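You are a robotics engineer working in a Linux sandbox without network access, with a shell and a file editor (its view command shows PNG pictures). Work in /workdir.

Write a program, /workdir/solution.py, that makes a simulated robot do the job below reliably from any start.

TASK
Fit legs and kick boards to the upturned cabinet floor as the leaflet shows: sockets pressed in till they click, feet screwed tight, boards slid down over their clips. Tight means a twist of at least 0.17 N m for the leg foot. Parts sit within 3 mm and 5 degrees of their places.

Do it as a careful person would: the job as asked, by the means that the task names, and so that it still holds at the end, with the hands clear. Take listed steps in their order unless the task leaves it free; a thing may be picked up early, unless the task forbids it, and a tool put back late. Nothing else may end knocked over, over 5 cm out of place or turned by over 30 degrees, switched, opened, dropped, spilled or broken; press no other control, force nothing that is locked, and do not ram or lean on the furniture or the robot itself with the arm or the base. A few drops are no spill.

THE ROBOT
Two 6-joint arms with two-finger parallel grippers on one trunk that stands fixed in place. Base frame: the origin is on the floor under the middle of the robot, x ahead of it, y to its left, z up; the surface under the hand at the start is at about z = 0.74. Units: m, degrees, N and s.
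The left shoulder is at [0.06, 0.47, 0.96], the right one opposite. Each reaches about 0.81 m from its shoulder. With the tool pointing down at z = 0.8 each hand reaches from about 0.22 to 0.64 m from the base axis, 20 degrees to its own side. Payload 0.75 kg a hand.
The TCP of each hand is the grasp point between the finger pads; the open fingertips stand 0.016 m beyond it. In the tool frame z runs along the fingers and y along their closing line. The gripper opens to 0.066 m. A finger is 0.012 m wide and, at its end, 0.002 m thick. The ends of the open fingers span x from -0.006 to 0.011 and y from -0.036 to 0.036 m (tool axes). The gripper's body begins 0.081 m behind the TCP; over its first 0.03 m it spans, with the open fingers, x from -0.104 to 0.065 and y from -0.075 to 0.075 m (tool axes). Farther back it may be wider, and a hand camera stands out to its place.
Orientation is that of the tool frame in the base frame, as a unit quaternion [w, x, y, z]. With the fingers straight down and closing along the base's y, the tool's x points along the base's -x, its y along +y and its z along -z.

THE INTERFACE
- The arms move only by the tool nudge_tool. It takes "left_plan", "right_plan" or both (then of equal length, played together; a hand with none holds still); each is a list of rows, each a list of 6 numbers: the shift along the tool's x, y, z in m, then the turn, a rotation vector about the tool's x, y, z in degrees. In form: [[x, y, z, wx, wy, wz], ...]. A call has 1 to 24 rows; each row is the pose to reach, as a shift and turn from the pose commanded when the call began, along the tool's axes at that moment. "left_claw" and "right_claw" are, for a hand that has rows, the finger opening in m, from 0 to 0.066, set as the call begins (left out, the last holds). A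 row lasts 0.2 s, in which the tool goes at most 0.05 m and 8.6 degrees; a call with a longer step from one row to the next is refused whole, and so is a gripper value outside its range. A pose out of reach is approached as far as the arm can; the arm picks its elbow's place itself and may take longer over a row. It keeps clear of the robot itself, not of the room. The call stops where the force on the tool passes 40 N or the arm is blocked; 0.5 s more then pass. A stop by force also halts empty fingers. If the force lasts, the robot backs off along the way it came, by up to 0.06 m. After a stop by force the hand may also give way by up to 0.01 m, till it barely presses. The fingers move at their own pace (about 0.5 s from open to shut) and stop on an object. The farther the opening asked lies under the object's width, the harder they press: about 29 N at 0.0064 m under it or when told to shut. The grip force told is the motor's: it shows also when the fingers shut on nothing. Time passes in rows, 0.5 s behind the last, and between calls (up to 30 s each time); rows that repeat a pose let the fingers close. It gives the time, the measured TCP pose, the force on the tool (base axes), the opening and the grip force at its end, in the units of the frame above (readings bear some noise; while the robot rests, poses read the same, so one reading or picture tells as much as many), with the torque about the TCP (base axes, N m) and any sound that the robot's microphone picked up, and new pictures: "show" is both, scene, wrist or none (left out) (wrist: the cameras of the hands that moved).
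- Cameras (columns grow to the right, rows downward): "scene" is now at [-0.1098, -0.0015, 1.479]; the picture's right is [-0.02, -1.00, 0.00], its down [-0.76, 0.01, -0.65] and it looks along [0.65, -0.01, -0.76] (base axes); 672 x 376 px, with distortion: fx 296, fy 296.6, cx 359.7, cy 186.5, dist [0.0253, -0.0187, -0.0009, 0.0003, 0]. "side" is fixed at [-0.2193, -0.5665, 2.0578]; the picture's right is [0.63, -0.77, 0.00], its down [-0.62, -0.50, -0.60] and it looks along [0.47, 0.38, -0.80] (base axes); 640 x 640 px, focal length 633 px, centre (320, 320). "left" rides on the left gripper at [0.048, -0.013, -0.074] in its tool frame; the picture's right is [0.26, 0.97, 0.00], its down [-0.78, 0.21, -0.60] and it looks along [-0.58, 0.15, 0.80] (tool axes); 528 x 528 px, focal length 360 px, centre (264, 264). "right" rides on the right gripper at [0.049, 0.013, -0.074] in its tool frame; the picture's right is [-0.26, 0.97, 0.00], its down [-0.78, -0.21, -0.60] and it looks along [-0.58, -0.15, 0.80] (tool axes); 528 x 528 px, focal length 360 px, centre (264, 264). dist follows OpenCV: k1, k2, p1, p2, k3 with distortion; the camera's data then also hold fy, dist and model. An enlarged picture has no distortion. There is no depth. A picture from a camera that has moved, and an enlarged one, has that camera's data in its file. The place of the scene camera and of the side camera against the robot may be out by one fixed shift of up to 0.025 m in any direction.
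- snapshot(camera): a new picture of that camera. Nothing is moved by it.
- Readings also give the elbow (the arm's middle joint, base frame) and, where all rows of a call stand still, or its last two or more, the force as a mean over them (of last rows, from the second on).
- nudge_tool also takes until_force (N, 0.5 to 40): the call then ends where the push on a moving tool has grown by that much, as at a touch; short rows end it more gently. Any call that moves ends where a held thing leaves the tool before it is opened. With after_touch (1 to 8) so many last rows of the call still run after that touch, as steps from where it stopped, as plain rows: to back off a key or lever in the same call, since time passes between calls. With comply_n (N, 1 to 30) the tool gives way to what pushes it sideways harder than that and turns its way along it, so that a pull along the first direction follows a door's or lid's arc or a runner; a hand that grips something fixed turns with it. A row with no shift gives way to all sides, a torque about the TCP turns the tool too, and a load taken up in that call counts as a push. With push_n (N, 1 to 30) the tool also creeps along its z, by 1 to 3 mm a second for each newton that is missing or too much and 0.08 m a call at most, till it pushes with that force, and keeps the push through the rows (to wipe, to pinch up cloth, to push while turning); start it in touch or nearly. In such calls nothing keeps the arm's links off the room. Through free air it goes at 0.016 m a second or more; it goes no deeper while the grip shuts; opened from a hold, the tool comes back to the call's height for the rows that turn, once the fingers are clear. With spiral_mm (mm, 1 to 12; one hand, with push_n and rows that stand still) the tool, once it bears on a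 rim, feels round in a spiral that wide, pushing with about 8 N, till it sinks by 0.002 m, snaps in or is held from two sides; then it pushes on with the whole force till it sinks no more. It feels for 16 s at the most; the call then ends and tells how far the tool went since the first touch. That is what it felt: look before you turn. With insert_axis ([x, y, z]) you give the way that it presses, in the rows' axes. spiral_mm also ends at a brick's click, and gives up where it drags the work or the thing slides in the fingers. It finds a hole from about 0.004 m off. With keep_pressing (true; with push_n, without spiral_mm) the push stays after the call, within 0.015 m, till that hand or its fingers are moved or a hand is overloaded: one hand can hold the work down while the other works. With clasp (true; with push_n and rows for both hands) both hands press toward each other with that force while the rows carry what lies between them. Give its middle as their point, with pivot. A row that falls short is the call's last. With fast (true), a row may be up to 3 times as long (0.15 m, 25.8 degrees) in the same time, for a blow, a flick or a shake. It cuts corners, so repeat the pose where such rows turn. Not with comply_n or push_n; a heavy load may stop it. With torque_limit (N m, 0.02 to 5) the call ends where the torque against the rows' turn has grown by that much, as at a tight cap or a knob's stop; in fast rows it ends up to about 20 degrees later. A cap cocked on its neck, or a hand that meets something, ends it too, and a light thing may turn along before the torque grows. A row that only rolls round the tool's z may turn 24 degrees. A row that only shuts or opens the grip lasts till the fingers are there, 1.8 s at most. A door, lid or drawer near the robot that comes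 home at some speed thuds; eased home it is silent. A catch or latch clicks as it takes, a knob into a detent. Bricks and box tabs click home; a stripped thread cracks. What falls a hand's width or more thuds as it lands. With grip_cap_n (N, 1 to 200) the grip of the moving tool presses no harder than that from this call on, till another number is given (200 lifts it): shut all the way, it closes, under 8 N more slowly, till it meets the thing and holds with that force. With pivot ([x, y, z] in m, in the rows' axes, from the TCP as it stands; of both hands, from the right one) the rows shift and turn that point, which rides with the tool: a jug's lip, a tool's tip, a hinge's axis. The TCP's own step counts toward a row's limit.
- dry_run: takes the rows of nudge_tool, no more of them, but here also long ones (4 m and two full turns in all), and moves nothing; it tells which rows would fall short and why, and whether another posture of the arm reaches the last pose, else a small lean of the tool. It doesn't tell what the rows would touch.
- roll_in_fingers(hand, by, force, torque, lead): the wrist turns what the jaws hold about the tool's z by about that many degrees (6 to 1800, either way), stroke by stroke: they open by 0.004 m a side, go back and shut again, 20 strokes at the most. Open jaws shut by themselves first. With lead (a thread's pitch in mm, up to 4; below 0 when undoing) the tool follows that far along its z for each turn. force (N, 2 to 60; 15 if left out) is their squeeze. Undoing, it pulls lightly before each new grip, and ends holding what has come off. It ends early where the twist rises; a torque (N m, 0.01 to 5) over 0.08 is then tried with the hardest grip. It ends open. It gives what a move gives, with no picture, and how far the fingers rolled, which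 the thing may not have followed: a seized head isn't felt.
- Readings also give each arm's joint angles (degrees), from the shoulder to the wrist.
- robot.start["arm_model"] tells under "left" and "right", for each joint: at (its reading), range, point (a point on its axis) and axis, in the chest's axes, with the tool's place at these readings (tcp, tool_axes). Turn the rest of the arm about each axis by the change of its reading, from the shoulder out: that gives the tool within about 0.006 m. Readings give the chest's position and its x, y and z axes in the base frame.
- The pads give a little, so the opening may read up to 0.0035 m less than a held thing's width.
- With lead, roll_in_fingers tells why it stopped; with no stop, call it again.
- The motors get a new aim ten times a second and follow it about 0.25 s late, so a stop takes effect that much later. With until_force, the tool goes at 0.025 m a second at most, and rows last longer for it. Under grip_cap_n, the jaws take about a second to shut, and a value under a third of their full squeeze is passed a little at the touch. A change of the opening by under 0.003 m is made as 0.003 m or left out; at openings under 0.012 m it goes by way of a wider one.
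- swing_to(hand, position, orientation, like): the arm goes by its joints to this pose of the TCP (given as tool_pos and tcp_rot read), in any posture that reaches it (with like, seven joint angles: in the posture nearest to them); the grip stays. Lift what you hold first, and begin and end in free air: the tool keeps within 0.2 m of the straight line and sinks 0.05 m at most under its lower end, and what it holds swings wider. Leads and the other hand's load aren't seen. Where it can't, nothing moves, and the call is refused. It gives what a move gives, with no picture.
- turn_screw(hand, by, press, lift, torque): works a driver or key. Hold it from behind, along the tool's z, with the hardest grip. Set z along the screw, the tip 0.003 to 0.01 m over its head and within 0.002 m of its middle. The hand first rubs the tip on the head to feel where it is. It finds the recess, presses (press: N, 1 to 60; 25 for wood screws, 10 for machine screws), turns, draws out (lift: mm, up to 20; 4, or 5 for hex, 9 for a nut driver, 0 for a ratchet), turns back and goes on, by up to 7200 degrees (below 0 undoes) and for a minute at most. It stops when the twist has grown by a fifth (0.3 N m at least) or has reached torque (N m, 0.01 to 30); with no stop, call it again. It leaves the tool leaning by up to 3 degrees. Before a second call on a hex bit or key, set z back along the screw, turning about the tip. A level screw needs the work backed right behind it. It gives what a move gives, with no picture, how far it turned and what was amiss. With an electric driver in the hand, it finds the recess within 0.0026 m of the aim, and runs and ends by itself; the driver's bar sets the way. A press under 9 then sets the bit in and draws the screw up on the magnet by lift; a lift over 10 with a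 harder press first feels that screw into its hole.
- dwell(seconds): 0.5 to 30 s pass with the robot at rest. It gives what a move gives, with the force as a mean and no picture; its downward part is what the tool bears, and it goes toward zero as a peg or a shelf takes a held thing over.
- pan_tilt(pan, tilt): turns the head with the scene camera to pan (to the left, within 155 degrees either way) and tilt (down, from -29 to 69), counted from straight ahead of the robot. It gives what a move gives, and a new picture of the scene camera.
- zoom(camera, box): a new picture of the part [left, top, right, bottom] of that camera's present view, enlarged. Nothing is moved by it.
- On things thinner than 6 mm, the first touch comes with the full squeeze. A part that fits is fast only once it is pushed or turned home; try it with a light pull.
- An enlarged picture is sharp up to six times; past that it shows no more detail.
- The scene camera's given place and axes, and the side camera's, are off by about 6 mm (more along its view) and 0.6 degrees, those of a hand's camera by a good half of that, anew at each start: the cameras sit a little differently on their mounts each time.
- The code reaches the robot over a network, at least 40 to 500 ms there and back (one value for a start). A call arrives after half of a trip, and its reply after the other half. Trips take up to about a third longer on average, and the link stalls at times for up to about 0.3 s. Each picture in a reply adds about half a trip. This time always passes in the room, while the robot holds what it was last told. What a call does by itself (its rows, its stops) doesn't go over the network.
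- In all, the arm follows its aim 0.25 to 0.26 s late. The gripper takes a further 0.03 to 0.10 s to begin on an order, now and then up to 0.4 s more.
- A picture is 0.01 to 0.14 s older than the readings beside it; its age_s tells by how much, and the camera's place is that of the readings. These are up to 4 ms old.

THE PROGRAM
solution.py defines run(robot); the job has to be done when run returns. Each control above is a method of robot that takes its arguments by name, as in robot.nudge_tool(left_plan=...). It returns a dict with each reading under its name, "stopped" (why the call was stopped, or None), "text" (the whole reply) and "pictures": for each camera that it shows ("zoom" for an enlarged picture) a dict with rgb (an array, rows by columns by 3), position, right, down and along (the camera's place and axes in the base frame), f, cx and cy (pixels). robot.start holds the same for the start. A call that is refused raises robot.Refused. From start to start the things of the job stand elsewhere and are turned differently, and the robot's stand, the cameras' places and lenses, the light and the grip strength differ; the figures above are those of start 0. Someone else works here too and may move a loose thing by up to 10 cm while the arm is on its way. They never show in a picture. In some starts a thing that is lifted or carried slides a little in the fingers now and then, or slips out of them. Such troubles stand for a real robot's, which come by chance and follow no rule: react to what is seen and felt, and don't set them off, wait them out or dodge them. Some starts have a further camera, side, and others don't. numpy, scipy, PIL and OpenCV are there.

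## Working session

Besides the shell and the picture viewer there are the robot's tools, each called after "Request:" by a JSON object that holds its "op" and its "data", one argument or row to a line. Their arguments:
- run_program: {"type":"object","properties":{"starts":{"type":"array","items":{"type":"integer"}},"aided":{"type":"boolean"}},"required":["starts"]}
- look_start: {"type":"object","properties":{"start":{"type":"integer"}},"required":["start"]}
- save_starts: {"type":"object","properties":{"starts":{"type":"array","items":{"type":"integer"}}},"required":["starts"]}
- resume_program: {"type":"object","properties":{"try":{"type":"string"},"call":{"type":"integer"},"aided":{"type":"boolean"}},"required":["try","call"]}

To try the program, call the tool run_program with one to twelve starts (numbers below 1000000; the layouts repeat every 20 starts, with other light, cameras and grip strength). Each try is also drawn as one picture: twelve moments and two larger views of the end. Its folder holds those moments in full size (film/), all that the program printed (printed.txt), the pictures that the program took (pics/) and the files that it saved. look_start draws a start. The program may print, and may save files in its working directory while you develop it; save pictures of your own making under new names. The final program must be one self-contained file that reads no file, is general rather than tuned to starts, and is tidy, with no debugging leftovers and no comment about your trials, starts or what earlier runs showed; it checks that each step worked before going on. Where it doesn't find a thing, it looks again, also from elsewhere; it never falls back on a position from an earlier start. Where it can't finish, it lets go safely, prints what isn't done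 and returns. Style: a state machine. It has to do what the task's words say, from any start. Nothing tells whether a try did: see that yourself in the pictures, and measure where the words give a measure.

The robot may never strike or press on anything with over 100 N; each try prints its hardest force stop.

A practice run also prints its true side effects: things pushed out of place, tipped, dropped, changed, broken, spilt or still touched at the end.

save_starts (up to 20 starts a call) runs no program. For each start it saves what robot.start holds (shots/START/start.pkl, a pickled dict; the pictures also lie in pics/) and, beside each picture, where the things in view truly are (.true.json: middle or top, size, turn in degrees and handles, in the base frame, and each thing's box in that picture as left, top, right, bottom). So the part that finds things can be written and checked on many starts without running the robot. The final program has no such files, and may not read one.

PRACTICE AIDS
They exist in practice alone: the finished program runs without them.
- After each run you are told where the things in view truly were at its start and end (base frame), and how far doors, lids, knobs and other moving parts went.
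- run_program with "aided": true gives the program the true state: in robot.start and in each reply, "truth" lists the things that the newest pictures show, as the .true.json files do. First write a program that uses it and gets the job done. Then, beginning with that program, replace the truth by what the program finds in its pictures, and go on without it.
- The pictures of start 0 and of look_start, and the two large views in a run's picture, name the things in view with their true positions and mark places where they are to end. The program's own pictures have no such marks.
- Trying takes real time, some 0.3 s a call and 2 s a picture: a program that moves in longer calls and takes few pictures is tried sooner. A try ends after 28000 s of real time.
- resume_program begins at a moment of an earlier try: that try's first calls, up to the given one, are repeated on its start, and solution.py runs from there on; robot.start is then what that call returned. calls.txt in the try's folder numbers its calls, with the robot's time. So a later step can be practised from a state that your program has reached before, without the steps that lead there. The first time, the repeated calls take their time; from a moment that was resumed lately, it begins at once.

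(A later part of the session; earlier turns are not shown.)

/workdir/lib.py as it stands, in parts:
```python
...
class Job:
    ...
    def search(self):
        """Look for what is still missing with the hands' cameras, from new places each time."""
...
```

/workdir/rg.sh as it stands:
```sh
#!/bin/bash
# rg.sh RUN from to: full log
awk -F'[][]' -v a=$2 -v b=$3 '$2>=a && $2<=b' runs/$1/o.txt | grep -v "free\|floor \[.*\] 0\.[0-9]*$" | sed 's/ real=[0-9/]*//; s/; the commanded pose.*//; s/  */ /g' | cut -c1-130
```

```bash
cd /workdir && cat ev.sh lg.py; ./rg.sh 031_start28 244 262; python3 lg.py 031_start28 254 258; echo; ./rg.sh 031_start38 128 146; python3 lg.py 031_start38 138 143
```

```text
#!/bin/bash
# ev.sh RUN [from] [to]: main events
awk -F'[][]' -v a=${2:-0} -v b=${3:-99999} '$2>=a && $2<=b' runs/$1/o.txt | grep "^\[[0-9]*\] ==\|>>>\|GONE\|NEW\|!! .*stopped\|thud\|pop\|crack\|set down" | sed 's/ real=[0-9/]*//; s/ mem=[0-9]*//; s/; the commanded pose.*//; s/>>> Setback://' | cut -c1-130
"""lg.py RUN from to : per-call readings"""
from lib import *
import sys,pickle
D=pickle.load(open(f'runs/{sys.argv[1]}/log.pkl','rb')); job=unpack(D['last'],None)
for l in D['log']:
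    if int(sys.argv[2])<=l['n']<=int(sys.argv[3]):
        r,k=l['reply'],l['args']
        if 'time_s' not in r: print(l['n'],l['name'],k); continue
        h=job.hands[0 if 'left_plan' in k or k.get('hand')=='left' else 1]; h.read(r)
        print(l['n'],l['name'][:5],h.side[0],len(k.get(h.side+'_plan',[])),k.get(h.side+'_claw',''),f"t={r['time_s']}",(h.tool[:3,3]*1e3).round(1),(h.joints/DEG).round(1),'F',h.force.round(),'M',h.moment,f'gap {h.opening*1e3:.1f}',r[h.side+'_grasp_force'],r.get('heard',''))
[244] to 0.0 F0: [ 1.3 2.3 5.2 -0.1 -0.2 0.1] [-4. 4. 3.]
[245] to 0.0 F0: [ 0.8 -0.2 4.2 -0.2 0.2 0.1] [-2. 2. 2.]
[246] to -5.5 F1: [ 1.1 -1. 0.1 -0.4 -0.3 0. ] [-1. 3. 7.]
[247] to -5.5 F1: [-0.5 0.2 -0.7 -0.3 -0.2 -0.1] [-0. 4. 7.]
[248] to -5.5 F1: [-1.2 -0.2 -1. -0.2 0.2 -0.1] [-5. 7. 8.]
[249] to -5.5 F1: [-0.7 -1.1 -1.4 -0.3 0.4 -0. ] [-2. 3. 8.]
[250] to -5.5 F1: [-1.7 -0.2 -1.2 -0.3 0. -0.2] [-2. 4. 6.]
[251] to -5.5 F1: [-0.2 -1.6 -1.1 -0.4 0.2 0.1] [-3. 5. 7.]
[252] to -5.5 F1: [-1.3 -0.1 -1.2 -0.2 0.2 -0.2] [-2. 4. 6.]
[253] to -5.5 F1: [-1.4 0.1 -1.6 -0.1 0.5 -0.1] [-7. 9. 8.]
[254] to -5.6 F3: [-0.8 -0.3 -2.4 -0.4 0.3 0. ] [-1. 3. 10.]
[255] to 10.0 F0: [-3.7 3.9 -1.7 1.3 0.4 -0.6] [ 9. -9. -7.]
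[256] !! nudge_tool None stopped in row 7 (left hand): the arm was blocked
[256] >>> Setback: the left arm was stopped in row 7 (left hand): the arm was blocked
[257] set down at [452. -83. 758.]
[259] in hand [ 0.99 0.1 4.86 0.19 -3.98 0.3 ] gap 39.8 0.77
[260] to 0.0 F0: [ 5.6 -3.2 15.1 -1.5 -1.1 -0.1] [-1. 2. 0.]
[261] to 0.0 F0: [ 1.5 -2. 5.6 -0.5 -0.1 0.4] [ 0. -0. 1.]
[262] to -2.5 F0: [ 2.5 -2.9 2.3 -0.6 -0.5 0. ] [-0. 0. 0.]
254 nudge l 5  t=517.6 [461.7 -71.2 799.7] [-45.3  61.8  45.9 -38.7  48.8  60.7] F [-1.  3. 10.] M [ 0.14  0.24 -0.04] gap 39.8 33.4 
255 nudge l 8  t=519.8 [458.9 -68.2 800.6] [-45.5  61.5  45.8 -36.8  50.2  59.5] F [ 9. -9. -7.] M [ 0.02  0.11 -0.52] gap 39.8 32.6 
256 nudge l 16  t=521.9 [451.9 -56.7 817.4] [-45.4  61.1  41.2 -31.7  60.1  52.5] F [ 2. -1. -0.] M [0.05 0.09 0.  ] gap 39.8 32.9 
257 nudge l 8  t=524.2 [453.7 -60.4 881.4] [-45.5  56.3  39.  -30.9  64.2  49.8] F [-1.  0. -2.] M [-0.06 -0.03  0.04] gap 39.8 32.7 
258 nudge l 21  t=531.6 [452.6 -85.3 850.7] [-52.7  50.   60.1 -12.5  30.3  11.2] F [ 1. -1.  1.] M [0.04 0.05 0.03] gap 39.8 33.2 

[128] to -6.1 F3: [-1.8 -0. -2.3 -0. -0.3 0. ] [-2. -1. 7.]
[129] to -5.5 F1: [-1. -0.3 -2.7 -0.5 -0.4 0.2] [-9. -8. 8.]
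[130] to -6.7 F3: [-0.9 0.1 -3.1 -0.4 -0.5 0.2] [-2. -1. 8.]
[131] to -5.5 F1: [-0.4 -0.2 -3.2 -0.3 -0.4 -0. ] [-5. -4. 6.]
[132] to -7.2 F3: [-0.2 -0.3 -3.3 -0.3 -0.4 -0. ] [-10. -8. 11.]
[133] to -5.5 F1: [-0.1 -1.1 -3.3 -0.3 -0.2 0. ] [-8. -6. 7.]
[134] to -7.3 F3: [ 0.1 -0.6 -3.7 -0.3 -0.3 0.1] [-5. -3. 10.]
[135] to -5.5 F1: [ 1.6 -0.2 -3.3 -0.3 -0.4 0. ] [-6. -6. 6.]
[136] to -7.3 F3: [ 1.7 -0.2 -3.5 -0.4 -0.3 0.1] [-8. -7. 10.]
[137] to -5.5 F1: [-0.6 -2.4 -3.3 -0.6 -0.2 -0.3] [-8. -9. 8.]
[138] to -7.3 F3: [ 0.2 -1.6 -3.8 -0.4 -0.5 -0.2] [-2. -1. 9.]
[139] to 10.0 F0: [-4.4 -6. -2.9 -0.5 1.2 -0.9] [ 5. 6. -6.]
[140] !! nudge_tool None stopped in row 6 (right hand): the arm was blocked
[140] >>> Setback: the right arm was stopped in row 6 (right hand): the arm was blocked
[141] !! nudge_tool None stopped in row 8 (right hand): the arm was blocked
138 nudge r 5  t=290.4 [581.9 -42.7 788.6] [  49.2   63.7   47.5  -47.8   44.2 -103.4] F [-2. -1.  9.] M [-0.19  0.03 -0.07] gap 39.9 29.1 
139 nudge r 8  t=292.6 [578.4 -46.9 789.7] [  49.    62.8   48.3  -45.7   45.1 -104.6] F [ 5.  6. -6.] M [ 0.18 -0.2  -0.29] gap 39.9 28.5 
140 nudge r 17  t=294.6 [566.8 -58.7 792.7] [  49.    62.    47.3  -40.2   51.5 -111.8] F [-0.  1.  0.] M [-0.21  0.21  0.02] gap 39.9 28.8 
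141 nudge r 8  t=297.2 [560.9 -64.5 795. ] [  49.    61.4   47.3  -38.3   54.3 -113.8] F [ 2.  1. -5.] M [-0.01  0.03 -0.13] gap 39.9 29.4 
142 nudge r 4 0.050600000000000006 t=298.9 [561.3 -64.7 796.2] [  49.    61.3   47.2  -38.2   54.5 -113.9] F [-4. -4.  1.] M [ 0.07 -0.03 -0.02] gap 50.8 0.0 
143 nudge r 7  t=300.9 [565.9 -59.3 857.7] [  49.    56.    46.1  -37.    57.2 -116.6] F [ 4.  6. -1.] M [ 0.03 -0.02 -0.04] gap 50.8 0.1 
```

```bash
cd /workdir && ./rg.sh 031_start28 234 244; ./rg.sh 031_start28 262 296; echo; ./rg.sh 031_start38 112 128;  ./rg.sh 031_start38 141 175
```

```text
[234] to -5.5 F1: [-1.2 -0.2 -1.4 -0.3 -0.3 -0.1] [-6. 7. 4.]
[235] to -5.5 F1: [-0.4 -0.4 -0.3 -0.3 -0.1 -0.1] [-7. 10. 6.]
[236] to -5.5 F1: [-1.4 0.6 -1.6 -0.2 -0.1 -0.2] [-7. 8. 5.]
[237] to -5.6 F3: [-1.7 0.7 -3.3 -0.4 -0.3 -0.4] [2. 0. 4.]
[238] to -5.5 F1: [-0.6 -2.1 0.1 -0.4 -0.1 0.1] [-5. 6. 4.]
[239] to 10.0 F0: [-1.8 -0.5 15.7 -0.4 -0.4 -0.4] [ 5. -6. -2.]
[241] in hand [ 2.82 0.03 4.76 -0.01 -2.66 0.21] gap 39.8 0.78
[242] entry [-4.41 4.82 0.32 -0.86] tilt 37 [-45. 62. 46. -38. 49. 60.]
[243] to 0.0 F0: [ 0.8 2.1 5.5 -0.4 -0.1 0.3] [-0. 0. 1.]
[244] to 0.0 F0: [ 1.3 2.3 5.2 -0.1 -0.2 0.1] [-4. 4. 3.]
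[262] to -2.5 F0: [ 2.5 -2.9 2.3 -0.6 -0.5 0. ] [-0. 0. 0.]
[269] GONE [('socket', [433.0, -58.0], 0.48)]
[275] NEW [('socket', 454, -84, 0.83, 'up')] missing []
[275] == inspect t=550 mem=280
[278] gauge socket nan 0.06
[283] == socket #3 right at [454. -84. 778.] tilt 0 cost 0.0 t=569 mem=280
[286] seen [ 0.2 -0.3 0. 0. 0. -0. ] 0.84
[291] in hand [-0.16 -0.04 -0.16 -0.28 -0.18 0.14] gap 39.8 0.79
[293] in hand [-0. 0.06 -0.17 -0.06 -0.15 -0.06] gap 39.8 0.72
[294] entry [ 0.13 -0.06 0.41 -0.04] tilt 0 [ 46. 55. 52. 2. 75. -42.]
[295] to 0.0 F0: [ 0.6 -1.7 2.2 -0.2 -0.1 -0.1] [0. 0. 1.]
[296] to 0.0 F0: [ 0.4 -0.7 2.2 0.1 -0.1 -0.1] [-1. -2. -0.]

[112] seen [-1.3 -0.5 0. 0. 0. -0.2] 0.76
[117] in hand [ 0.74 -0.76 -0.24 0.33 0.23 0.36] gap 39.9 0.83
[121] in hand [-0.21 0.07 -0.08 0.05 -0.44 -0.11] gap 39.9 0.85
[122] entry [ 1.46 0.2 0.21 -0.19] tilt 45 [ 49. 63. 47. -47. 44. -105.]
[123] to 0.0 F0: [ 1.5 3.8 7.5 0.4 -0.3 0.4] [-1. -2. 2.]
[124] to 0.0 F0: [ 0.5 -0.2 3.5 0.2 -0.3 -0.4] [ 1. -1. 1.]
[125] to -5.5 F1: [ 2.4 1.5 2.7 0.4 -1. -0.1] [-3. -4. 8.]
[126] to -5.5 F1: [-1.3 0.6 -0.9 0.2 -0.5 0. ] [-3. -1. 5.]
[127] to -5.5 F1: [-1.6 -0.1 -2.1 0.1 -0.4 0.1] [-6. -6. 7.]
[128] to -6.1 F3: [-1.8 -0. -2.3 -0. -0.3 0. ] [-2. -1. 7.]
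[141] !! nudge_tool None stopped in row 8 (right hand): the arm was blocked
[148] GONE [('socket', [541.0, -93.0], np.float64(0.64))]
[154] NEW [('socket', 547, -68, 0.46, 'LYING')] missing []
[154] == inspect t=310 mem=291
[157] gauge socket nan 0.46
[162] == socket #1 right at [547. -68. 783.] tilt 60 cost 2.0 t=330 mem=291
[165] >>> Setback: a socket is not where it was.
```

```bash
cd /workdir && cat > tmp/socks.py <<'EOF'
import re,glob,sys
for r in sorted(glob.glob('runs/03[01]_*')):
    cur=None; out=[]
    for l in open(r+'/o.txt'):
        if ' == ' in l:
            if cur and cur['p']: out.append(cur)
            cur=dict(p=[],e='',n=l.split()[0]) if '== socket' in l else None
        if not cur: continue
        if 'entry' in l: cur['e']+=' E'+re.findall(r'-?\d+\.\d*',l.split('entry')[1])[2][:4]+' t'+l.split('tilt ')[1].split()[0]
        m=re.search(r'to (-?[\d.]+) F(\d+): \[(.*?)\] \[(.*?)\]',l)
        if m and int(m[2])>0: cur['p'].append(f"{m[2]}:{-float(m[3].split()[2]):.1f}")
        if 'snap' in l: cur['p'].append('S')
    print(r[5:], ' | '.join(c['e']+' '+' '.join(c['p']) for c in out))
EOF
python3 tmp/socks.py
```

```text
030_start22  E0.18 t35 1:3.1 3:5.5 12:8.3 S 18:11.9 |  E-0.2 t0 1:0.0 1:3.0 3:4.6 12:8.6 S 18:11.3 |  E0.11 t10 1:3.1 3:5.1 12:9.6 S 18:11.1 |  E0.44 t0 1:3.6 3:5.6 12:7.7 S 18:11.5
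030_start25  E0.18 t0 1:2.6 3:4.8 S 12:10.3 |  E0.23 t40 E0.24 t40 E0.34 t41 1:-0.6 1:1.7 3:2.8 1:-0.3 1:-0.1 1:-0.6 1:-0.2 1:-0.5 1:-2.6 1:-0.3 1:-0.9 1:0.7 1:0.3 1:-0.4 1:-0.4 1:1.4 1:-1.5 1:-0.4 1:-0.4 1:0.4 1:-0.3 1:0.9 1:-0.2 1:-0.3 1:-0.5 |  E0.55 t35 1:3.1 3:4.7 S 12:11.3 |  E0.27 t0 1:3.0 3:5.4 S 12:10.4 |  E0.3 t0 1:4.4 3:5.3 12:7.2 S 18:11.1
030_start27  E0.5 t15 1:3.0 3:4.5 12:7.6 S 18:11.8 |  E0.45 t15 1:4.0 3:7.2 S 12:11.8 |  E0.08 t1 1:3.4 3:5.8 12:9.0 S 18:10.9 |  E0.25 t30 E0.21 t30 1:1.8 3:3.9 1:-0.0 1:-0.9 1:1.2 1:1.2 1:-0.8 1:1.8 3:4.0 1:-0.7 1:2.0 3:4.0 1:-0.7 1:3.1 3:5.3 12:9.1 S 18:10.2
030_start30  E0.25 t15 1:4.4 3:5.3 S 12:11.2 |  E0.4 t20 1:3.4 3:4.6 12:8.0 18:8.5 S 24:12.1 |  E0.1 t1 1:0.1 1:2.4 3:4.5 12:7.1 S 18:10.8 |  E0.32 t30 1:3.2 3:5.7 12:10.3 S 18:11.5
030_start39  E-0.1 t40 1:0.4 1:1.8 3:2.9 1:2.8 3:3.2 1:0.6 1:0.4 1:3.6 3:5.8 12:7.1 18:8.0 S 24:11.6 |  E0.15 t40 1:2.7 3:4.5 12:8.5 S 18:11.3 |  E0.28 t15 E-0.0 t15 1:0.1 1:3.3 3:4.1 1:0.5 1:0.1 1:0.2 1:0.5 1:0.3 1:0.5 1:-0.4 1:-0.3 1:3.2 3:3.4 1:-0.3 1:2.6 3:4.7 12:6.4 18:8.8 S 24:10.6 |  E0.11 t0 1:3.4 3:5.4 S 12:10.7
030_start54  E0.38 t52 1:3.5 3:5.1 12:8.0 18:8.6 S 24:12.1 |  E-0.4 t0 1:-0.5 1:2.5 3:3.2 1:-0.7 1:-0.6 1:-0.6 1:3.5 3:4.9 12:6.6 S 18:10.0 |  E0.53 t9 1:0.6 1:3.6 3:5.9 12:7.6 S 18:11.3 |  E0.3 t0 1:3.6 3:5.3 S 12:11.0
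031_start24  E0.33 t30 1:1.9 3:3.9 1:-0.0 1:2.6 3:3.8 1:0.1 1:2.1 3:4.8 12:10.3 S 18:11.6 |  E0.2 t30 1:0.5 1:1.9 3:3.0 1:1.7 3:3.4 1:3.0 3:4.0 1:0.4 1:0.5 1:2.8 3:5.1 12:6.9 18:7.7 S 24:11.2 |  E-0.1 t0 1:0.0 1:2.8 3:4.6 S 12:11.1 |  E0.33 t39 E0.34 t39 E0.27 t39 1:-0.3 1:-0.1 1:-0.6 1:-1.9 1:-3.5 1:-9.0 1:-9.7 1:-11.9 1:1.1 1:-0.2 1:1.0 1:-0.4 1:-5.9 1:-9.7 1:-8.9 1:-9.6 1:-0.3 1:-0.4 1:-0.5 1:-5.7 1:-13.2 1:-10.6 1:-12.6 1:-10.2 |  E0.41 t0 1:3.0 3:5.0 12:9.9 S 18:11.6
031_start26  E0.1 t5 1:0.5 1:4.2 3:5.0 12:7.1 S 18:11.2 |  E0.21 t29 E0.54 t30 E0.28 t30 1:-0.2 1:-0.0 1:0.1 1:-0.1 1:-0.9 1:-2.3 1:-4.7 1:-8.1 1:0.4 1:1.3 1:1.9 3:3.2 1:-0.1 1:1.7 3:2.5 1:-2.0 1:-4.1 1:-4.7 1:0.1 1:-0.1 1:2.1 3:3.0 1:-0.6 1:-2.5 1:-5.8 1:-4.5 1:-3.9 |  E0.51 t35 1:3.4 3:5.2 12:8.3 S 18:11.8 |  E0.24 t1 1:3.1 3:5.2 12:7.5 S 18:11.3 |  E0.25 t0 1:3.7 3:5.7 S 12:10.6
031_start28  E0.23 t31 1:3.2 3:4.8 12:7.6 S 18:11.7 |  E0.58 t35 1:3.1 3:4.8 S 12:10.1 |  E0.3 t0 1:2.6 3:4.4 1:-0.0 1:-0.2 1:3.9 3:5.9 12:9.4 S 18:11.3 |  E0.5 t40 E0.32 t37 1:1.1 1:0.8 1:1.1 1:1.4 1:1.4 1:0.3 1:1.6 3:3.3 1:-0.1 1:-0.1 1:0.7 1:1.0 1:1.4 1:1.2 1:1.1 1:1.2 1:1.6 3:2.4 |  E0.41 t0 1:3.3 3:5.0 12:9.9 S 18:10.7
031_start35  E-0.0 t35 E0.22 t35 1:1.8 3:3.7 1:0.4 1:2.8 3:3.8 1:0.5 1:0.6 1:0.7 1:0.8 1:0.8 1:3.1 3:4.7 12:8.2 18:10.6 S 24:12.0 |  E0.3 t1 1:3.0 3:3.8 1:0.5 1:0.4 1:0.5 1:3.3 3:6.0 12:8.0 18:8.5 S 24:12.3 |  E-0.1 t10 1:4.3 3:4.7 12:7.7 S 18:11.4 |  E0.32 t1 1:2.8 3:3.6 1:3.1 3:4.3 1:3.4 3:4.6 S 12:8.8
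031_start38  E0.1 t20 1:2.6 3:4.9 12:7.5 S 18:11.4 |  E0.21 t45 1:-2.7 1:0.9 1:2.1 3:2.3 1:2.7 3:3.1 1:3.2 3:3.3 1:3.3 3:3.7 1:3.3 3:3.5 1:3.3 3:3.8 |  E0.1 t46 E0.49 t46 1:-0.2 1:-0.2 1:-0.0 1:0.1 1:-0.1 1:1.0 1:-0.2 1:2.4 3:3.8 1:3.9 3:4.9 S 12:11.5 |  E0.36 t1 1:2.9 3:4.6 12:7.3 S 18:10.9 |  E0.75 t28 E0.41 t28 E-1.7 t29 1:0.6 1:0.4 1:0.4 1:0.5 1:0.8 1:1.8 3:3.8 1:2.7 3:4.1 1:0.8 1:2.0 3:4.0 1:2.1 3:4.2 1:2.1 3:3.8 1:1.9 3:2.8 1:1.4 1:0.9 1:2.6 3:3.6 1:0.9 1:-2.4 1:-2.3 1:-2.1 1:-2.4 1:-3.8 1:-6.2 1:-5.6 1:-7.3 |  E-0.2 t0 1:3.2 3:4.8 12:9.4 S 18:11.2
031_start40  E0.28 t10 1:3.5 3:5.6 12:10.2 S 18:11.6 |  E0.3 t30 1:0.6 1:2.9 3:4.2 1:2.5 3:4.9 12:8.0 S 18:12.0 |  E0.21 t0 1:3.6 3:5.1 S 12:10.4 |  E0.18 t1 1:3.3 3:5.4 S 12:10.3
031_start43  E0.35 t50 1:-0.2 1:1.3 1:2.1 3:3.3 1:-0.1 1:2.6 3:5.4 12:7.2 18:10.3 S 24:11.9 |  E0.41 t15 1:0.6 1:0.8 1:2.9 3:4.8 12:8.0 S 18:11.8 |  E-0.3 t10 1:2.3 3:3.9 1:3.3 3:5.9 12:7.4 S 18:11.5 |  E-0.0 t5 1:3.5 3:5.0 12:9.7 S 18:11.7
031_start45  E0.07 t0 1:2.5 3:4.2 1:-0.2 1:-0.2 1:0.6 1:0.1 1:0.2 1:0.2 1:3.3 3:5.8 12:7.3 S 18:9.8 |  E0.46 t40 1:-0.5 1:1.3 1:2.3 3:4.6 12:7.0 S 18:10.8 |  E0.37 t0 1:3.5 3:5.4 S 12:10.9 |  E0.51 t5 1:3.4 3:4.9 12:7.9 S 18:10.9
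```

```bash
cd /workdir && grep -n "== socket" runs/031_start24/o.txt | head; awk -F'[][]' '$2>=205 && $2<=275' runs/031_start24/o.txt | cut -c1-120
```

```text
2:[65] == socket #0 left at [541. 388. 760.] tilt 30 cost 0.6 t=100 real=214/71 mem=270
24:[95] == socket #1 right at [325. 132. 760.] tilt 30 cost 0.5 t=196 real=279/133 mem=270
51:[131] == socket #2 left at [403. 427. 760.] tilt 0 cost 0.0 t=279 real=347/198 mem=270
68:[155] == socket #3 left at [422. 226. 760.] tilt 40 cost 1.1 t=330 real=385/233 mem=270
126:[223] == socket #3 right at [408. -86. 778.] tilt 0 cost 0.0 t=507 real=559/399 mem=270
[205]     to -5.5 F1: [ 5.1 -5.3 13.2 -2.5 -2.1  0.4] [ 1. -1.  1.]
[206]     to -5.5 F1: [ 5.  -7.7 10.6 -2.4 -1.5  0.4] [-2.  3. -0.]
[207]     to -5.5 F1: [ 3.9 -7.6 12.6 -2.9 -1.9  0.1] [ 1. -2.  0.]
[208]     to -5.5 F1: [ 4.4 -7.1 10.2 -2.8 -1.9  0.3] [ 1. -1.  1.]
[209]     to 10.0 F0: [ 2.5 -4.4 28.2 -2.3 -1.5  0.3] [ 0. -1. -2.]
[209] >>> Setback: the socket would not go in.
[210]   set down at [408. -86. 758.]
[212]   in hand [ 0.05 -0.04 -0.1   0.14  0.27 -0.16] gap 39.8 0.72
[213]     to 0.0 F0: [-1.6  0.4 -1.6 -0.1  0.2 -0.1] [-4.  3.  2.]
[214]     to -2.5 F0: [ 2.  -0.7  0.4 -0.1 -0.3  0.2] [-3.  3.  3.]
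[221]   floor [-0.14  0.28 -0.07] 0.78
[221] == inspect t=507 real=555/397 mem=270
[223]   floor [ 0.   -0.   -0.01] 0.78
[223] == socket #3 right at [408. -86. 778.] tilt 0 cost 0.0 t=507 real=559/399 mem=270
[226]   seen [1.3 0.3 0.  0.  0.  0.1] 0.84
[227]     free [-1.3  0.9 -1.6 -0.2  0.   0.1] [-1. -1.  1.]
[228]     free [ 0.7  0.7  1.5 -0.1 -0.   0.1] [ 1. -0.  2.]
[231]   in hand [ 0.45  0.02  0.09 -0.17 -0.18 -0.01] gap 39.8 0.84
[233]   in hand [ 0.01  0.03 -0.06 -0.08 -0.02 -0.03] gap 39.8 0.85
[234]   guide floor [0.1 0.1 0.4] [ 0.  0. -0.] 0.86
[234]   entry [ 0.14  0.07  0.41 -0.02] tilt 0 [43. 53. 56.  0. 71. 43.]
[235]     to 0.0 F0: [-0.3 -0.5  2.3  0.1 -0.1  0. ] [ 0. -0.  1.]
[236]     to -5.5 F1: [ 0.1  0.5 -3.   0.1 -0.1  0.1] [-0. -0.  5.]
[237]     to -7.0 F3: [ 0.2  0.4 -5.  -0.   0.1  0.1] [ 0. -0.  7.]
[238]     to -11.4 F12: [ 0.3  0.2 -9.9 -0.2  0.1  0.1] [-1. -1. 14.]
[239]    !! nudge_tool snap None
[239]     to -11.4 F18: [  0.2   0.4 -11.6   0.   -0.1   0.1] [ 1.  1. 20.]
[240]     to 0.0 F0: [  0.1   0.4 -11.5   0.1  -0.    0.1] [1. 1. 6.]
[247]   floor [-0.01 -0.2   0.02] 0.77
[247] == post #4 left at [579. 486. 780.] tilt 25 cost 0.3 t=558 real=606/437 mem=270
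[249]   seen [ 0.6  1.1  0.   0.   0.  -0.9] 0.74
[250]     free [ 2.2 -0.6  1.9 -0.1 -0.3 -0.3] [-4.  0.  1.]
[251]     free [ 0.2  0.1 -0.7  0.1 -0.3 -0.1] [-3.  1.  1.]
[252]     free [-0.5  1.2 -0.2  0.2  0.3  0.5] [-4.  0.  1.]
[255]   in hand [-1.31 -1.08  0.04  2.18 -0.5   0.18] gap 29.1 0.76
[258]   in hand [-0.01  0.07 -0.02 -0.04  0.01  0.07] gap 29.1 0.78
[259]   guide socket [0.2 0.9 0.9] [ 0.  0. -0.] 0.81
[259]   entry [ 0.21  0.87  0.86 -0.02] tilt 24 [-43.  63.  30.  22.  70. -45.]
[260]     to 0.0 F0: [ 1.2  4.1 -0.7  0.4  0.2  0.4] [ 2. -1.  2.]
[261]     to 0.0 F0: [-0.5  0.2 -0.7  0.3 -0.  -0.3] [ 5. -5.  4.]
[262]     to -5.5 F1: [  1.5  -0.2 -11.6   0.1  -0.2  -0.1] [ 5. -3. -0.]
[263]     to -24.9 F0: [  1.4  -0.1 -24.9  -0.1  -0.4  -0.2] [ 5. -5.  5.]
[264]     to -24.9 F3: [  1.2  -0.3 -24.8  -0.   -0.2  -0.2] [-3.  4.  2.]
[265]     to 0.0 F0: [  1.3  -0.2 -24.7  -0.   -0.1   0.1] [-5.  5.  1.]
[268]   gauge post 0.4 0.84
[273]   floor [-0.01  0.01 -0.01] 0.77
[273] == post #5 left at [456. 531. 780.] tilt 0 cost 0.0 t=618 real=667/488 mem=270
[275]   seen [ 0.2  0.6  0.   0.   0.  -1. ] 0.76
```

```bash
cd /workdir && awk -F'[][]' '$2>=160 && $2<=205' runs/031_start24/o.txt | cut -c1-120; python3 lg.py 031_start24 168 182
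```

```text
[160]     free [ 1.2  0.7 -0.8 -0.2  0.1 -0.2] [-1.  1.  2.]
[163]   in hand [-1.53  0.83  0.54 -0.44  0.06 -0.05] gap 39.8 0.77
[166]   in hand [-0.1   0.    0.05 -0.03 -0.63  0.02] gap 39.8 0.70
[167]   guide floor [0.5 0.5 0.3] [ 0.   0.  -0.2] 0.85
[167]   entry [ 0.51  0.46  0.33 -0.19] tilt 39 [-48.  65.  41. -33.  47.  62.]
[168]     to 0.0 F0: [-3.5 -2.2  1.3 -0.1 -0.  -0.4] [-4.  5.  2.]
[169]     to 0.0 F0: [ 1.4 -1.3  4.8  0.1 -0.3  0.3] [ 0. -2.  1.]
[170]     to 0.0 F0: [-1.7  0.6  0.8  0.   0.2  0.3] [-4.  4.  2.]
[171]     to -5.5 F1: [ 2.4 -2.7  0.3 -0.8 -0.5 -0.2] [ 0. -1.  2.]
[172]     to -5.5 F1: [ 3.1 -0.6  0.1 -0.5 -0.6  0.3] [ 1. -1.  1.]
[173]     to -5.5 F1: [ 1.6 -0.6  0.6 -0.7 -0.5 -0.2] [-0. -1.  1.]
[174]     to -5.5 F1: [ 2.7  0.6  1.9 -0.7 -0.9  0.1] [ 1. -1.  0.]
[175]     to -5.5 F1: [ 3.1  0.1  3.5 -1.  -1.   0.2] [ 0. -1.  1.]
[176]     to -5.5 F1: [ 5.9 -3.2  9.  -1.7 -1.5  0.2] [ 0. -1.  1.]
[177]     to -5.5 F1: [ 6.1 -3.9  9.7 -2.1 -1.9  0.2] [-3.  3.  1.]
[178]     to -5.5 F1: [ 6.2 -6.4 11.9 -2.7 -1.7  0.5] [-2.  2.  2.]
[179]     to 10.0 F0: [ 4.  -4.5 29.1 -2.3 -1.5  0.3] [ 1. -0. -2.]
[181]   in hand [ 0.   -0.02  0.04  0.08  0.01  0.02] gap 39.8 0.71
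[182]   guide floor [0.1 0.4 0.3] [ 0.   0.  -0.2] 0.83
[182]   entry [ 0.07  0.38  0.34 -0.17] tilt 39 [-48.  65.  41. -33.  47.  62.]
[183]     to 0.0 F0: [-1.  -6.1 17.  -2.1 -1.1 -0.2] [-6.  4.  1.]
[184]     to 0.0 F0: [-0.4 -4.1  7.8 -1.1 -0.5  0.1] [-6.  6.  1.]
[185]     to 0.0 F0: [-0.7 -1.6  7.  -0.5 -0.3 -0.1] [-3.  3.  1.]
[186]     to -5.5 F1: [ 1.3 -2.  -1.1 -0.5 -0.6 -0.3] [-5.  6.  3.]
[187]     to -5.5 F1: [ 2.6 -2.1  0.2 -0.9 -0.8  0.1] [-4.  4.  2.]
[188]     to -5.5 F1: [ 1.  -1.1 -1.  -0.6 -0.6  0.1] [-5.  4.  1.]
[189]     to -5.5 F1: [ 1.6 -1.9  0.4 -0.9 -0.8 -0. ] [-3.  2.  1.]
[190]     to -5.5 F1: [ 2.7 -2.3  5.9 -1.4 -1.4  0. ] [-1.  1.  1.]
[191]     to -5.5 F1: [ 5.3 -5.7  9.7 -2.2 -1.9 -0. ] [-3.  3.  1.]
[192]     to -5.5 F1: [ 3.7 -5.4  8.9 -2.3 -1.4  0.1] [-5.  5.  2.]
[193]     to -5.5 F1: [ 3.8 -5.7  9.6 -2.4 -1.3  0.2] [-4.  5.  0.]
[194]     to 10.0 F0: [ 4.8 -5.2 29.  -2.4 -1.5  0.3] [ 3. -5. -3.]
[196]   in hand [ 0.   -0.02  0.01  0.08  0.09  0.01] gap 39.8 0.71
[197]   guide floor [0.1 1.1 0.3] [ 0.   0.  -0.2] 0.83
[197]   entry [ 0.07  1.12  0.27 -0.18] tilt 39 [-48.  65.  42. -33.  47.  62.]
[198]     to 0.0 F0: [ 5.3 -4.1 17.5 -2.2 -1.3  0.6] [-1.  1.  1.]
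[199]     to 0.0 F0: [ 3.3 -2.2 12.3 -1.2 -0.7 -0. ] [-2.  0.  1.]
[200]     to 0.0 F0: [ 3.8 -0.   8.5 -0.6 -0.5  0.5] [-1.  0.  1.]
[201]     to -5.5 F1: [ 4.5 -2.8  0.3 -1.1 -0.7  0.3] [ 1. -1.  5.]
[202]     to -5.5 F1: [ 2.1 -0.8  0.4 -1.2 -0.7  0.2] [ 2. -1.  4.]
[203]     to -5.5 F1: [ 2.   0.1  0.5 -1.  -0.8  0.1] [-4.  7.  2.]
[204]     to -5.5 F1: [ 4.2 -3.8  5.7 -1.7 -1.4 -0.2] [-1.  3.  1.]
[205]     to -5.5 F1: [ 5.1 -5.3 13.2 -2.5 -2.1  0.4] [ 1. -1.  1.]
168 nudge l 10  t=360.7 [454.6 -84.6 796.6] [-48.6  64.8  41.5 -32.8  47.2  62.3] F [-4.  5.  2.] M [ 0.   -0.03  0.03] gap 39.8 32.7 
169 nudge l 10  t=363.4 [459.2 -83.8 800.1] [-48.4  64.9  40.5 -31.8  47.6  61.1] F [ 0. -2.  1.] M [ 0.04  0.01 -0.01] gap 39.8 33.0 
170 nudge l 10  t=366.2 [456.5 -81.9 796.1] [-48.3  64.4  42.2 -32.7  46.9  62. ] F [-4.  4.  2.] M [ 0.04 -0.02  0.01] gap 39.8 33.1 
171 nudge l 13  t=369.5 [460.1 -84.7 795.6] [-48.2  65.6  40.3 -33.2  47.   62.9] F [ 0. -1.  2.] M [0.11 0.05 0.01] gap 39.8 32.8 
172 nudge l 13  t=372.9 [460.8 -82.7 795.4] [-48.2  64.9  41.6 -33.   46.2  62.8] F [ 1. -1.  1.] M [ 0.05  0.04 -0.01] gap 39.8 32.9 
173 nudge l 13  t=376.2 [459.3 -82.6 795.9] [-48.1  64.7  41.9 -33.6  46.3  63.6] F [-0. -1.  1.] M [0.06 0.04 0.  ] gap 39.8 33.1 
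174 nudge l 13  t=379.6 [460.1 -81.3 797.2] [-48.1  64.1  43.  -33.5  45.6  63.7] F [ 1. -1.  0.] M [0.03 0.04 0.  ] gap 39.8 32.7 
175 nudge l 13  t=382.9 [460.5 -81.7 798.8] [-48.1  63.9  43.1 -33.7  45.4  63.9] F [ 0. -1.  1.] M [ 0.03  0.02 -0.01] gap 39.8 33.2 
176 nudge l 13  t=386.2 [463.  -84.6 804.2] [-48.1  64.   42.2 -33.9  45.4  63.9] F [ 0. -1.  1.] M [ 0.06  0.04 -0.01] gap 39.8 33.0 
177 nudge l 13  t=389.6 [462.9 -85.  804.9] [-48.1  63.6  43.  -34.4  44.6  64.7] F [-3.  3.  1.] M [ 0.03  0.06 -0.02] gap 39.8 32.5 
178 nudge l 13  t=392.9 [463.1 -87.1 807. ] [-48.1  63.7  42.7 -35.   44.4  64.7] F [-2.  2.  2.] M [0.   0.03 0.03] gap 39.8 32.9 
179 nudge l 8  t=395.3 [461.1 -85.5 824.3] [-48.2  61.6  43.4 -33.9  46.   63.2] F [ 1. -0. -2.] M [-0.05 -0.01 -0.02] gap 39.8 32.7 
180 nudge l 16  t=399.3 [436.2 -82.4 810.1] [-49.9  58.7  51.  -34.   43.2  62.9] F [-1. -1.  0.] M [ 0.05  0.02 -0.03] gap 39.8 33.1 
181 zoom {'camera': 'left', 'box': [148, 0, 485, 337]}
182 zoom {'camera': 'left', 'box': [192, 0, 528, 336]}
```

```bash
cd /workdir && grep -H "Setback" runs/031_*/o.txt | sed 's/runs.031_start//; s/.o.txt//; s/>>> Setback://' | cut -c1-110; sed -i 's/if .== socket. in l/if "== "+sys.argv[1] in l/' tmp/socks.py; python3 - <<'EOF'
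import re,glob
for kind in ('post','clip','foot'):
  print(kind)
  for r in sorted(glob.glob('/workdir/runs/031_*')):
    cur=None; out=[]
    for l in open(r+'/o.txt'):
        if ' == ' in l:
            if cur and cur['p']: out.append(cur)
            cur=dict(p=[],e='',n=l.split()[0]) if '== '+kind in l else None
        if not cur: continue
        if 'entry' in l: cur['e']=' t'+l.split('tilt ')[1].split()[0]
        m=re.search(r'to (-?[\d.]+) F(\d+): \[(.*?)\] \[(.*?)\]',l)
        if m and m[2]=='1': cur['p'].append(f"{-float(m[3].split()[2]):.0f}")
    print(' ',r[-2:], ' | '.join((c['n'] if len(c['p'])>6 else '')+c['e']+' '+','.join(c['p']) for c in out))
EOF
```

```text
24:[209]  the socket would not go in.
26:[169]  the socket would not go in.
26:[532]  a foot is not where it was.
28:[165]  the left arm was stopped in row 17 (left hand): the held thing left the tool; the commanded pose is 
28:[256]  the left arm was stopped in row 7 (left hand): the arm was blocked; the commanded pose is now the me
28:[1110]  the fingers did not close on the corner trim.
28:[1123]  the fingers did not close on the corner trim.
35:[718]  the foot was not made out on its post.
35:[1074]  the fingers did not close on the corner trim.
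35:[1089]  the fingers did not close on the corner trim.
38:[140]  the right arm was stopped in row 6 (right hand): the arm was blocked; the commanded pose is now the 
38:[165]  a socket is not where it was.
38:[181]  a socket is not where it was.
38:[204]  the fingers did not close on the socket.
38:[223]  the fingers did not close on the socket.
38:[359]  the socket would not go in.
38:[1223]  the fingers did not close on the corner trim.
40:[414]  the clip would not go in.
40:[651]  the foot was not made out on its post.
40:[1084]  no corner trim was found that a hand can fit.
43:[1105]  the fingers did not close on the corner trim.
45:[912]  no corner trim was found that a hand can fit.
45:[920]  no corner trim was found that a hand can fit.
post
  24  t24 12 |  t29 7 |  t1 5 |  t0 6
  26  t5 8 |  t30 1,2 |  t1 7 |  t15 7
  28  t20 6 |  t29 6 |  t0 9 |  t37 3
  35  t45 7 |  t50 6 |  t9 6 |  t0 6
  38  t20 6 |  t25 6 |  t34 8 |  t36 0,5
  40  t5 5 |  t25 6 | [258] t4 2,2,2,2,2,2,3,3,6 |  t15 7
  43  t47 1,3 |  t44 0,1,3 |  t55 4 |  t0 7
  45  t0 6 |  t36 0,7 |  t10 5 |  t15 5
clip
  24  t9 9 |  t40 9 |  t25 6 |  t40 6
  26  t9 6 |  t17 6 |  t28 6 |  t30 6
  28  t9 7 |  t40 8 |  t30 8 | [528] t25 -2,-2,-2,-2,-2,-2,-2,-2,6
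  35  t15 8 |  t5 6 |  t7 7 |  t1 7
  38  t10 7 | [564] t26 -2,0,-1,-0,-2,-0,-2,-0,8 |  t21 -1,11 |  t26 8
  40  t4 6 | [359] t19 -2,-1,-1,-1,-1,-1,-0,-1,-1,-1,-1,-1,-1,-1,-1,-1,-0,-0,-0,-0,-1,-1,-0,-0 |  t10 7 |  t25 -1,11 |  t15 8
  43  t10 7 |  t10 8 | [483] t15 0,1,7,-0,-0,-1,6 |  t5 5
  45  t9 7 |  t5 7 | [342] t40 -1,-1,-1,-1,-1,-1,-1,-1,6 |  t5 8
foot
  24  t36 6 |  t25 7 |  t35 7 |  t45 9
  26  t11 8 |  t26 -0,6 |  t25 6 |  t40 8
  28  t42 6 |  t25 8 |  t40 8 |  t42 8
  35  t25 9 |  t1 8 |  t1 8 |  t15 7
  38  t21 7 |  t20 8 |  t35 6 |  t30 8
  40  t12 -2,3 |  t21 5 |  t15 7 |  t2 8
  43  t40 7 |  t17 5 |  t11 6 |  t40 7
  45  t1 8 |  t25 7 |  t50 8 |  t40 7
```

```bash
cd /workdir && f(){ awk -F'[][]' -v a=$2 -v b=$3 '$2>=a && $2<=b' runs/031_start$1/o.txt | grep -v "free\|floor" | cut -c1-110; echo; }; f 28 528 562; f 38 564 596; f 45 342 374;  f 40 359 398
```

```text
[528] == clip #11 left at [387. 501. 747.] tilt 25 cost 0.8 t=1092 real=1099/814 mem=280
[530]   seen [ 0.4 -0.1  0.   0.   0.   0.2] 0.89
[536]   in hand [-1.72  0.72  0.59  0.44 -0.14  0.33] gap 36.3 0.87
[539]   in hand [-0.01 -0.04 -0.    0.12 -0.14 -0.04] gap 36.3 0.84
[540]   guide post [-0.   0.5 -2. ] [-0.8 -0.5  0.1] 0.67
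[540]   entry [-0.03  0.55 -2.02  0.09] tilt 25 [-48.  57.  39. -22.  66.  46.]
[541]     to 0.0 F0: [ 0.8 -0.2  1.9 -0.4  0.2  0.2] [ 3. -2.  3.]
[542]     to -5.5 F1: [ 0.5 -2.1  1.8 -0.5 -0.2 -0.3] [-2.  4.  8.]
[543]     to -5.5 F1: [ 0.  -1.9  1.9 -0.8 -0.4  0.1] [ 3. -2. 10.]
[544]     to -5.5 F1: [ 0.3 -0.5  1.9 -0.8 -0.5  0. ] [ 2. -2. 10.]
[545]     to -5.5 F1: [ 0.2 -1.5  2.  -0.9 -0.4 -0.1] [ 3. -2. 10.]
[546]     to -5.5 F1: [-0.4  1.3  2.1 -0.5 -0.4 -0.1] [ 1.  0. 10.]
[547]     to -5.5 F1: [ 0.5 -1.5  1.7 -0.6 -0.3  0. ] [ 1. -1.  9.]
[548]     to -5.5 F1: [-0.7  1.1  1.9 -0.4 -0.3 -0.2] [-1.  1.  9.]
[549]     to -5.5 F1: [ 0.1 -0.9  1.8 -1.  -0.4  0.2] [ 3. -3. 10.]
[550]     to 10.0 F0: [-0.1  2.1 16.2  0.  -0.4 -0.3] [-0.  0. -2.]
[552]   in hand [-0.05  0.    0.02 -0.03 -0.29 -0.  ] gap 36.3 0.85
[553]   guide post [ 0.3  0.3 -1.9] [-0.5 -0.5 -0.3] 0.67
[553]   entry [ 0.28  0.26 -1.89 -0.3 ] tilt 25 [-48.  58.  38. -21.  67.  46.]
[554]     to 0.0 F0: [-1.1  3.7  3.   0.1  0.   0. ] [1. 0. 1.]
[555]     to 0.0 F0: [-1.7  2.4  2.4  0.5  0.1 -0. ] [-2.  2.  0.]
[556]     to 0.0 F0: [-1.   0.1  3.3 -0.1 -0.2 -0.2] [-0.  1.  0.]
[557]     to -5.5 F1: [ 0.1 -0.4 -6.5  0.1 -0.   0. ] [ 0. -1.  2.]
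[558]     to -26.5 F0: [ -0.3  -0.4 -27.4   0.2   0.1  -0.2] [-3.  3.  2.]
[559]     to -40.1 F0: [  0.1  -0.9 -39.8   0.1  -0.1  -0.2] [-1.  0.  3.]
[560]     to -40.1 F3: [  0.4  -2.  -39.9  -0.2  -0.2  -0. ] [ 2. -1.  8.]
[561]     to 0.0 F0: [  0.3  -2.1 -39.8  -0.3  -0.2  -0. ] [-3.  3.  3.]

[564] == clip #9 left at [521. 412. 747.] tilt 30 cost 0.9 t=1220 real=1217/953 mem=291
[567]   seen [0.1 0.8 0.  0.  0.  0.2] 0.88
[572]   in hand [-0.43  0.44 -0.02  0.16 -0.43  0.38] gap 36.4 0.86
[575]   in hand [ 0.    0.03  0.11 -0.   -0.12 -0.1 ] gap 36.4 0.86
[576]   guide post [-0.4  0.6  0.2] [-0.2 -0.5 -0.1] 0.81
[576]   entry [-0.41  0.64  0.21 -0.09] tilt 30 [-62.  57.  41.  27.  68. -63.]
[577]     to 0.0 F0: [ 1.6  1.5  2.4  0.  -0.3 -0. ] [0. 1. 2.]
[578]     to 0.0 F0: [ 0.2  0.5  2.9 -0.1  0.1  0.1] [ 0.  2. -0.]
[579]     to -5.5 F1: [ 0.6 -2.3  1.7 -0.4 -0.6  0. ] [-0. -1.  9.]
[580]     to -5.5 F1: [ 1.3 -0.9 -0.2 -0.3 -0.9 -0.1] [ 1. -4.  8.]
[581]     to -5.5 F1: [-0.4  0.4  0.6 -0.2 -0.6 -0.1] [-2.  4.  6.]
[582]     to -5.5 F1: [ 1.9 -0.9  0.1 -0.3 -0.9 -0. ] [ 2. -4.  9.]
[583]     to -5.5 F1: [-2.6 -0.   1.7 -0.3 -0.3  0.1] [-4.  6.  8.]
[584]     to -5.5 F1: [-0.7 -1.2  0.2 -0.  -0.7 -0.2] [-1.  1.  6.]
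[585]     to -5.5 F1: [-0.7 -1.9  1.6 -0.6 -0.7 -0.2] [-0.  1. 10.]
[586]     to -5.5 F1: [ 0.7 -0.   0.2 -0.1 -1.  -0.2] [ 2. -3. 10.]
[587]     to 10.0 F0: [-2.1 -2.  16.  -0.6 -0.1 -0. ] [ 5. -8. -1.]
[589]   in hand [ 0.45 -0.03  1.45 -0.29 -3.5  -0.32] gap 36.4 0.87
[590]   guide post [-1.   0.8  0.5] [-0.  -0.1 -0.7] 0.80
[590]   entry [-1.04  0.84  0.47 -0.73] tilt 26 [-61.  58.  37.  23.  71. -58.]
[591]     to 0.0 F0: [-2.4  2.1  4.3  0.1 -0.1  0.1] [ 0. -1.  1.]
[592]     to 0.0 F0: [-2.  -1.3  1.3 -0.   0.2 -0.2] [ 1. -2.  1.]
[593]     to 0.0 F0: [-2.2  2.4 -0.1  0.3  0.5  0. ] [-2.  4.  1.]
[594]     to -5.5 F1: [ 0.2  2.  -8.3  0.4 -0.1  0.5] [-3.  6. -0.]
[595]     to -28.3 F0: [  1.1  -0.7 -25.4   0.1  -0.    0.2] [0. 1. 2.]
[596]     to -45.4 F0: [  1.3  -0.9 -43.6  -0.    0.    0.3] [-1. -0.  1.]

[342] == clip #10 left at [492. 537. 747.] tilt 40 cost 1.1 t=682 real=723/522 mem=267
[344]   seen [ 0.1 -0.1  0.   0.   0.   0.1] 0.88
[349]   in hand [-2.18  0.41  0.98 -0.14 -0.44 -0.42] gap 36.3 0.81
[352]   in hand [ 0.01 -0.06 -0.1   0.2  -0.11  0.02] gap 36.3 0.79
[353]   guide post [ 0.   0.7 -0.7] [-0.3 -0.1  0.5] 0.70
[353]   entry [ 0.04  0.72 -0.74  0.48] tilt 40 [-33.  58.  43. -38.  61.  70.]
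[354]     to 0.0 F0: [ 0.4  0.6  1.1  0.   0.1 -0. ] [2. 0. 0.]
[355]     to -5.5 F1: [ 0.7 -2.2  0.6 -1.  -0.4  0.4] [-0. -0.  7.]
[356]     to -5.5 F1: [ 0.3 -2.1  0.7 -1.  -0.4  0.2] [ 2. -3.  6.]
[357]     to -5.5 F1: [-1.1 -1.5  0.9 -0.9 -0.4 -0.3] [ 2. -1.  5.]
[358]     to -5.5 F1: [-0.3 -0.5  0.8 -0.6 -0.2 -0.2] [-1. -0.  5.]
[359]     to -5.5 F1: [-0.6  1.2  1.  -0.6 -0.3 -0.2] [-2.  1.  6.]
[360]     to -5.5 F1: [ 0.2  1.   0.9 -0.6 -0.1  0.1] [-4.  3.  6.]
[361]     to -5.5 F1: [ 0.8 -0.1  0.8 -1.  -0.3  0.3] [ 4. -2.  8.]
[362]     to -5.5 F1: [ 0.5  0.2  1.  -0.7 -0.2  0. ] [ 2. -1.  5.]
[363]     to 10.0 F0: [-0.6  2.2 13.7 -0.  -0.  -0.1] [-0.  1. -2.]
[365]   in hand [-0.02  0.02  0.01 -0.05 -0.06  0.07] gap 36.3 0.78
[366]   guide post [ 0.4  0.7 -0.7] [-0.2 -0.1  0.5] 0.69
[366]   entry [ 0.43  0.73 -0.74  0.55] tilt 40 [-33.  58.  43. -38.  61.  69.]
[367]     to 0.0 F0: [-1.7  1.   2.5  0.1  0.1 -0.3] [-3.  2.  1.]
[368]     to 0.0 F0: [ 0.4  0.6  5.6 -0.1 -0.4 -0.1] [ 0. -0.  1.]
[369]     to -5.5 F1: [-0.4  0.7 -5.7  0.  -0.  -0.1] [ 2. -1.  1.]
[370]     to -25.7 F0: [ -0.9  -0.1 -26.2   0.1   0.5   0. ] [-3.  2.  1.]
[371]     to -46.2 F0: [  0.3  -1.5 -43.   -0.3  -0.1  -0.2] [-2.  1.  1.]
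[372]     to -55.3 F0: [ -0.6  -1.4 -54.6  -0.3   0.2  -0.3] [-5.  3.  1.]
[373]     to -55.3 F3: [ -0.1  -1.3 -54.9  -0.3  -0.   -0.2] [-1.  2.  5.]
[374]     to 0.0 F0: [ -0.6  -1.5 -55.   -0.3   0.2  -0.4] [-8.  4.  1.]

[359] == clip #9 left at [569. 411. 747.] tilt 20 cost 0.8 t=739 real=812/575 mem=275
[362]   seen [-0.2  0.6  0.   0.   0.  -0.1] 0.83
[368]   in hand [-0.88 -0.34  0.29 -0.19 -0.46 -0.07] gap 36.6 0.82
[372]   in hand [-0.    0.03  0.14 -0.1  -0.1  -0.07] gap 36.6 0.85
[373]   guide post [ 0.7 -1.1 -0.7] [ 0.9  0.1 -0.8] 0.69
[373]   entry [ 0.75 -1.05 -0.69 -0.77] tilt 20 [-62.  58.  37.  23.  76. -60.]
[374]     to 0.0 F0: [ 2.7  3.6  1.1  0.3 -0.1  0.4] [-2.  5.  1.]
[375]     to 0.0 F0: [-1.4 -2.3  1.3  0.2  0.1 -0.2] [ 1. -1.  4.]
[376]     to 0.0 F0: [-2.2 -2.1  4.4 -0.3  0.1 -0.5] [ 1. -0.  1.]
[377]     to -5.5 F1: [ 0.3 -3.2  1.6 -0.8 -0.7 -0.1] [-1. -2. 11.]
[378]     to -5.5 F1: [ 0.6 -0.4  0.9 -0.3 -0.8 -0.2] [-3.  4.  7.]
[379]     to -5.5 F1: [ 1.4 -0.6  1.  -0.5 -0.9  0.1] [ 1. -2.  8.]
[380]     to -5.5 F1: [ 1.5 -0.2  1.  -0.3 -0.8  0.2] [-2.  5.  7.]
[381]     to -5.5 F1: [-0.2  1.1  1.1 -0.5 -0.6  0.1] [-2.  3.  7.]
[382]     to -5.5 F1: [-0.4  1.   1.1 -0.4 -0.5  0.2] [-3.  7.  6.]
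[383]     to -5.5 F1: [ 1.6  0.3  0.4 -0.3 -1.  -0.1] [-1.  3.  6.]
[384]     to -5.5 F1: [ 1.   0.6  0.7 -0.3 -0.7  0.1] [ 0. -0.  6.]
[385]     to 10.0 F0: [-0.5 -0.5 17.5 -0.3 -0.3 -0.1] [ 0. -0. -3.]
[387]   in hand [-0.06  0.1   0.07 -0.23 -0.21 -0.06] gap 36.6 0.84
[388]   guide post [ 0.4 -0.7 -0.8] [ 0.6  0.2 -0.1] 0.71
[388]   entry [ 0.38 -0.74 -0.84 -0.1 ] tilt 20 [-62.  58.  37.  22.  76. -60.]
[389]     to 0.0 F0: [-1.5  2.1  3.1  0.2 -0.  -0.1] [-2.  2.  0.]
[390]     to 0.0 F0: [-0.3 -0.8  4.1 -0.2 -0.1  0.1] [ 0. -1.  2.]
[391]     to -5.5 F1: [ 2.7 -1.2  1.  -0.4 -1.   0. ] [ 2. -3. 10.]
[392]     to -5.5 F1: [ 0.9 -0.2  1.  -0.4 -1.   0.1] [ 2. -3. 10.]
[393]     to -5.5 F1: [-0.3 -0.2  1.1 -0.5 -0.6  0.1] [ 0. -1.  7.]
[394]     to -5.5 F1: [ 0.1 -0.7  1.  -0.5 -0.8 -0.3] [-1.  0.  8.]
[395]     to -5.5 F1: [-0.2  1.4  0.9 -0.5 -0.9  0.2] [-0. -0.  8.]
[396]     to -5.5 F1: [ 0.3 -1.   1.  -0.2 -0.7  0. ] [ 1. -2. 10.]
[397]     to -5.5 F1: [-1.4  1.6  1.  -0.3 -0.6 -0.1] [-2.  5.  6.]
[398]     to -5.5 F1: [ 1.  -0.9  1.  -0.3 -0.9  0.1] [ 1. -1. 10.]
```

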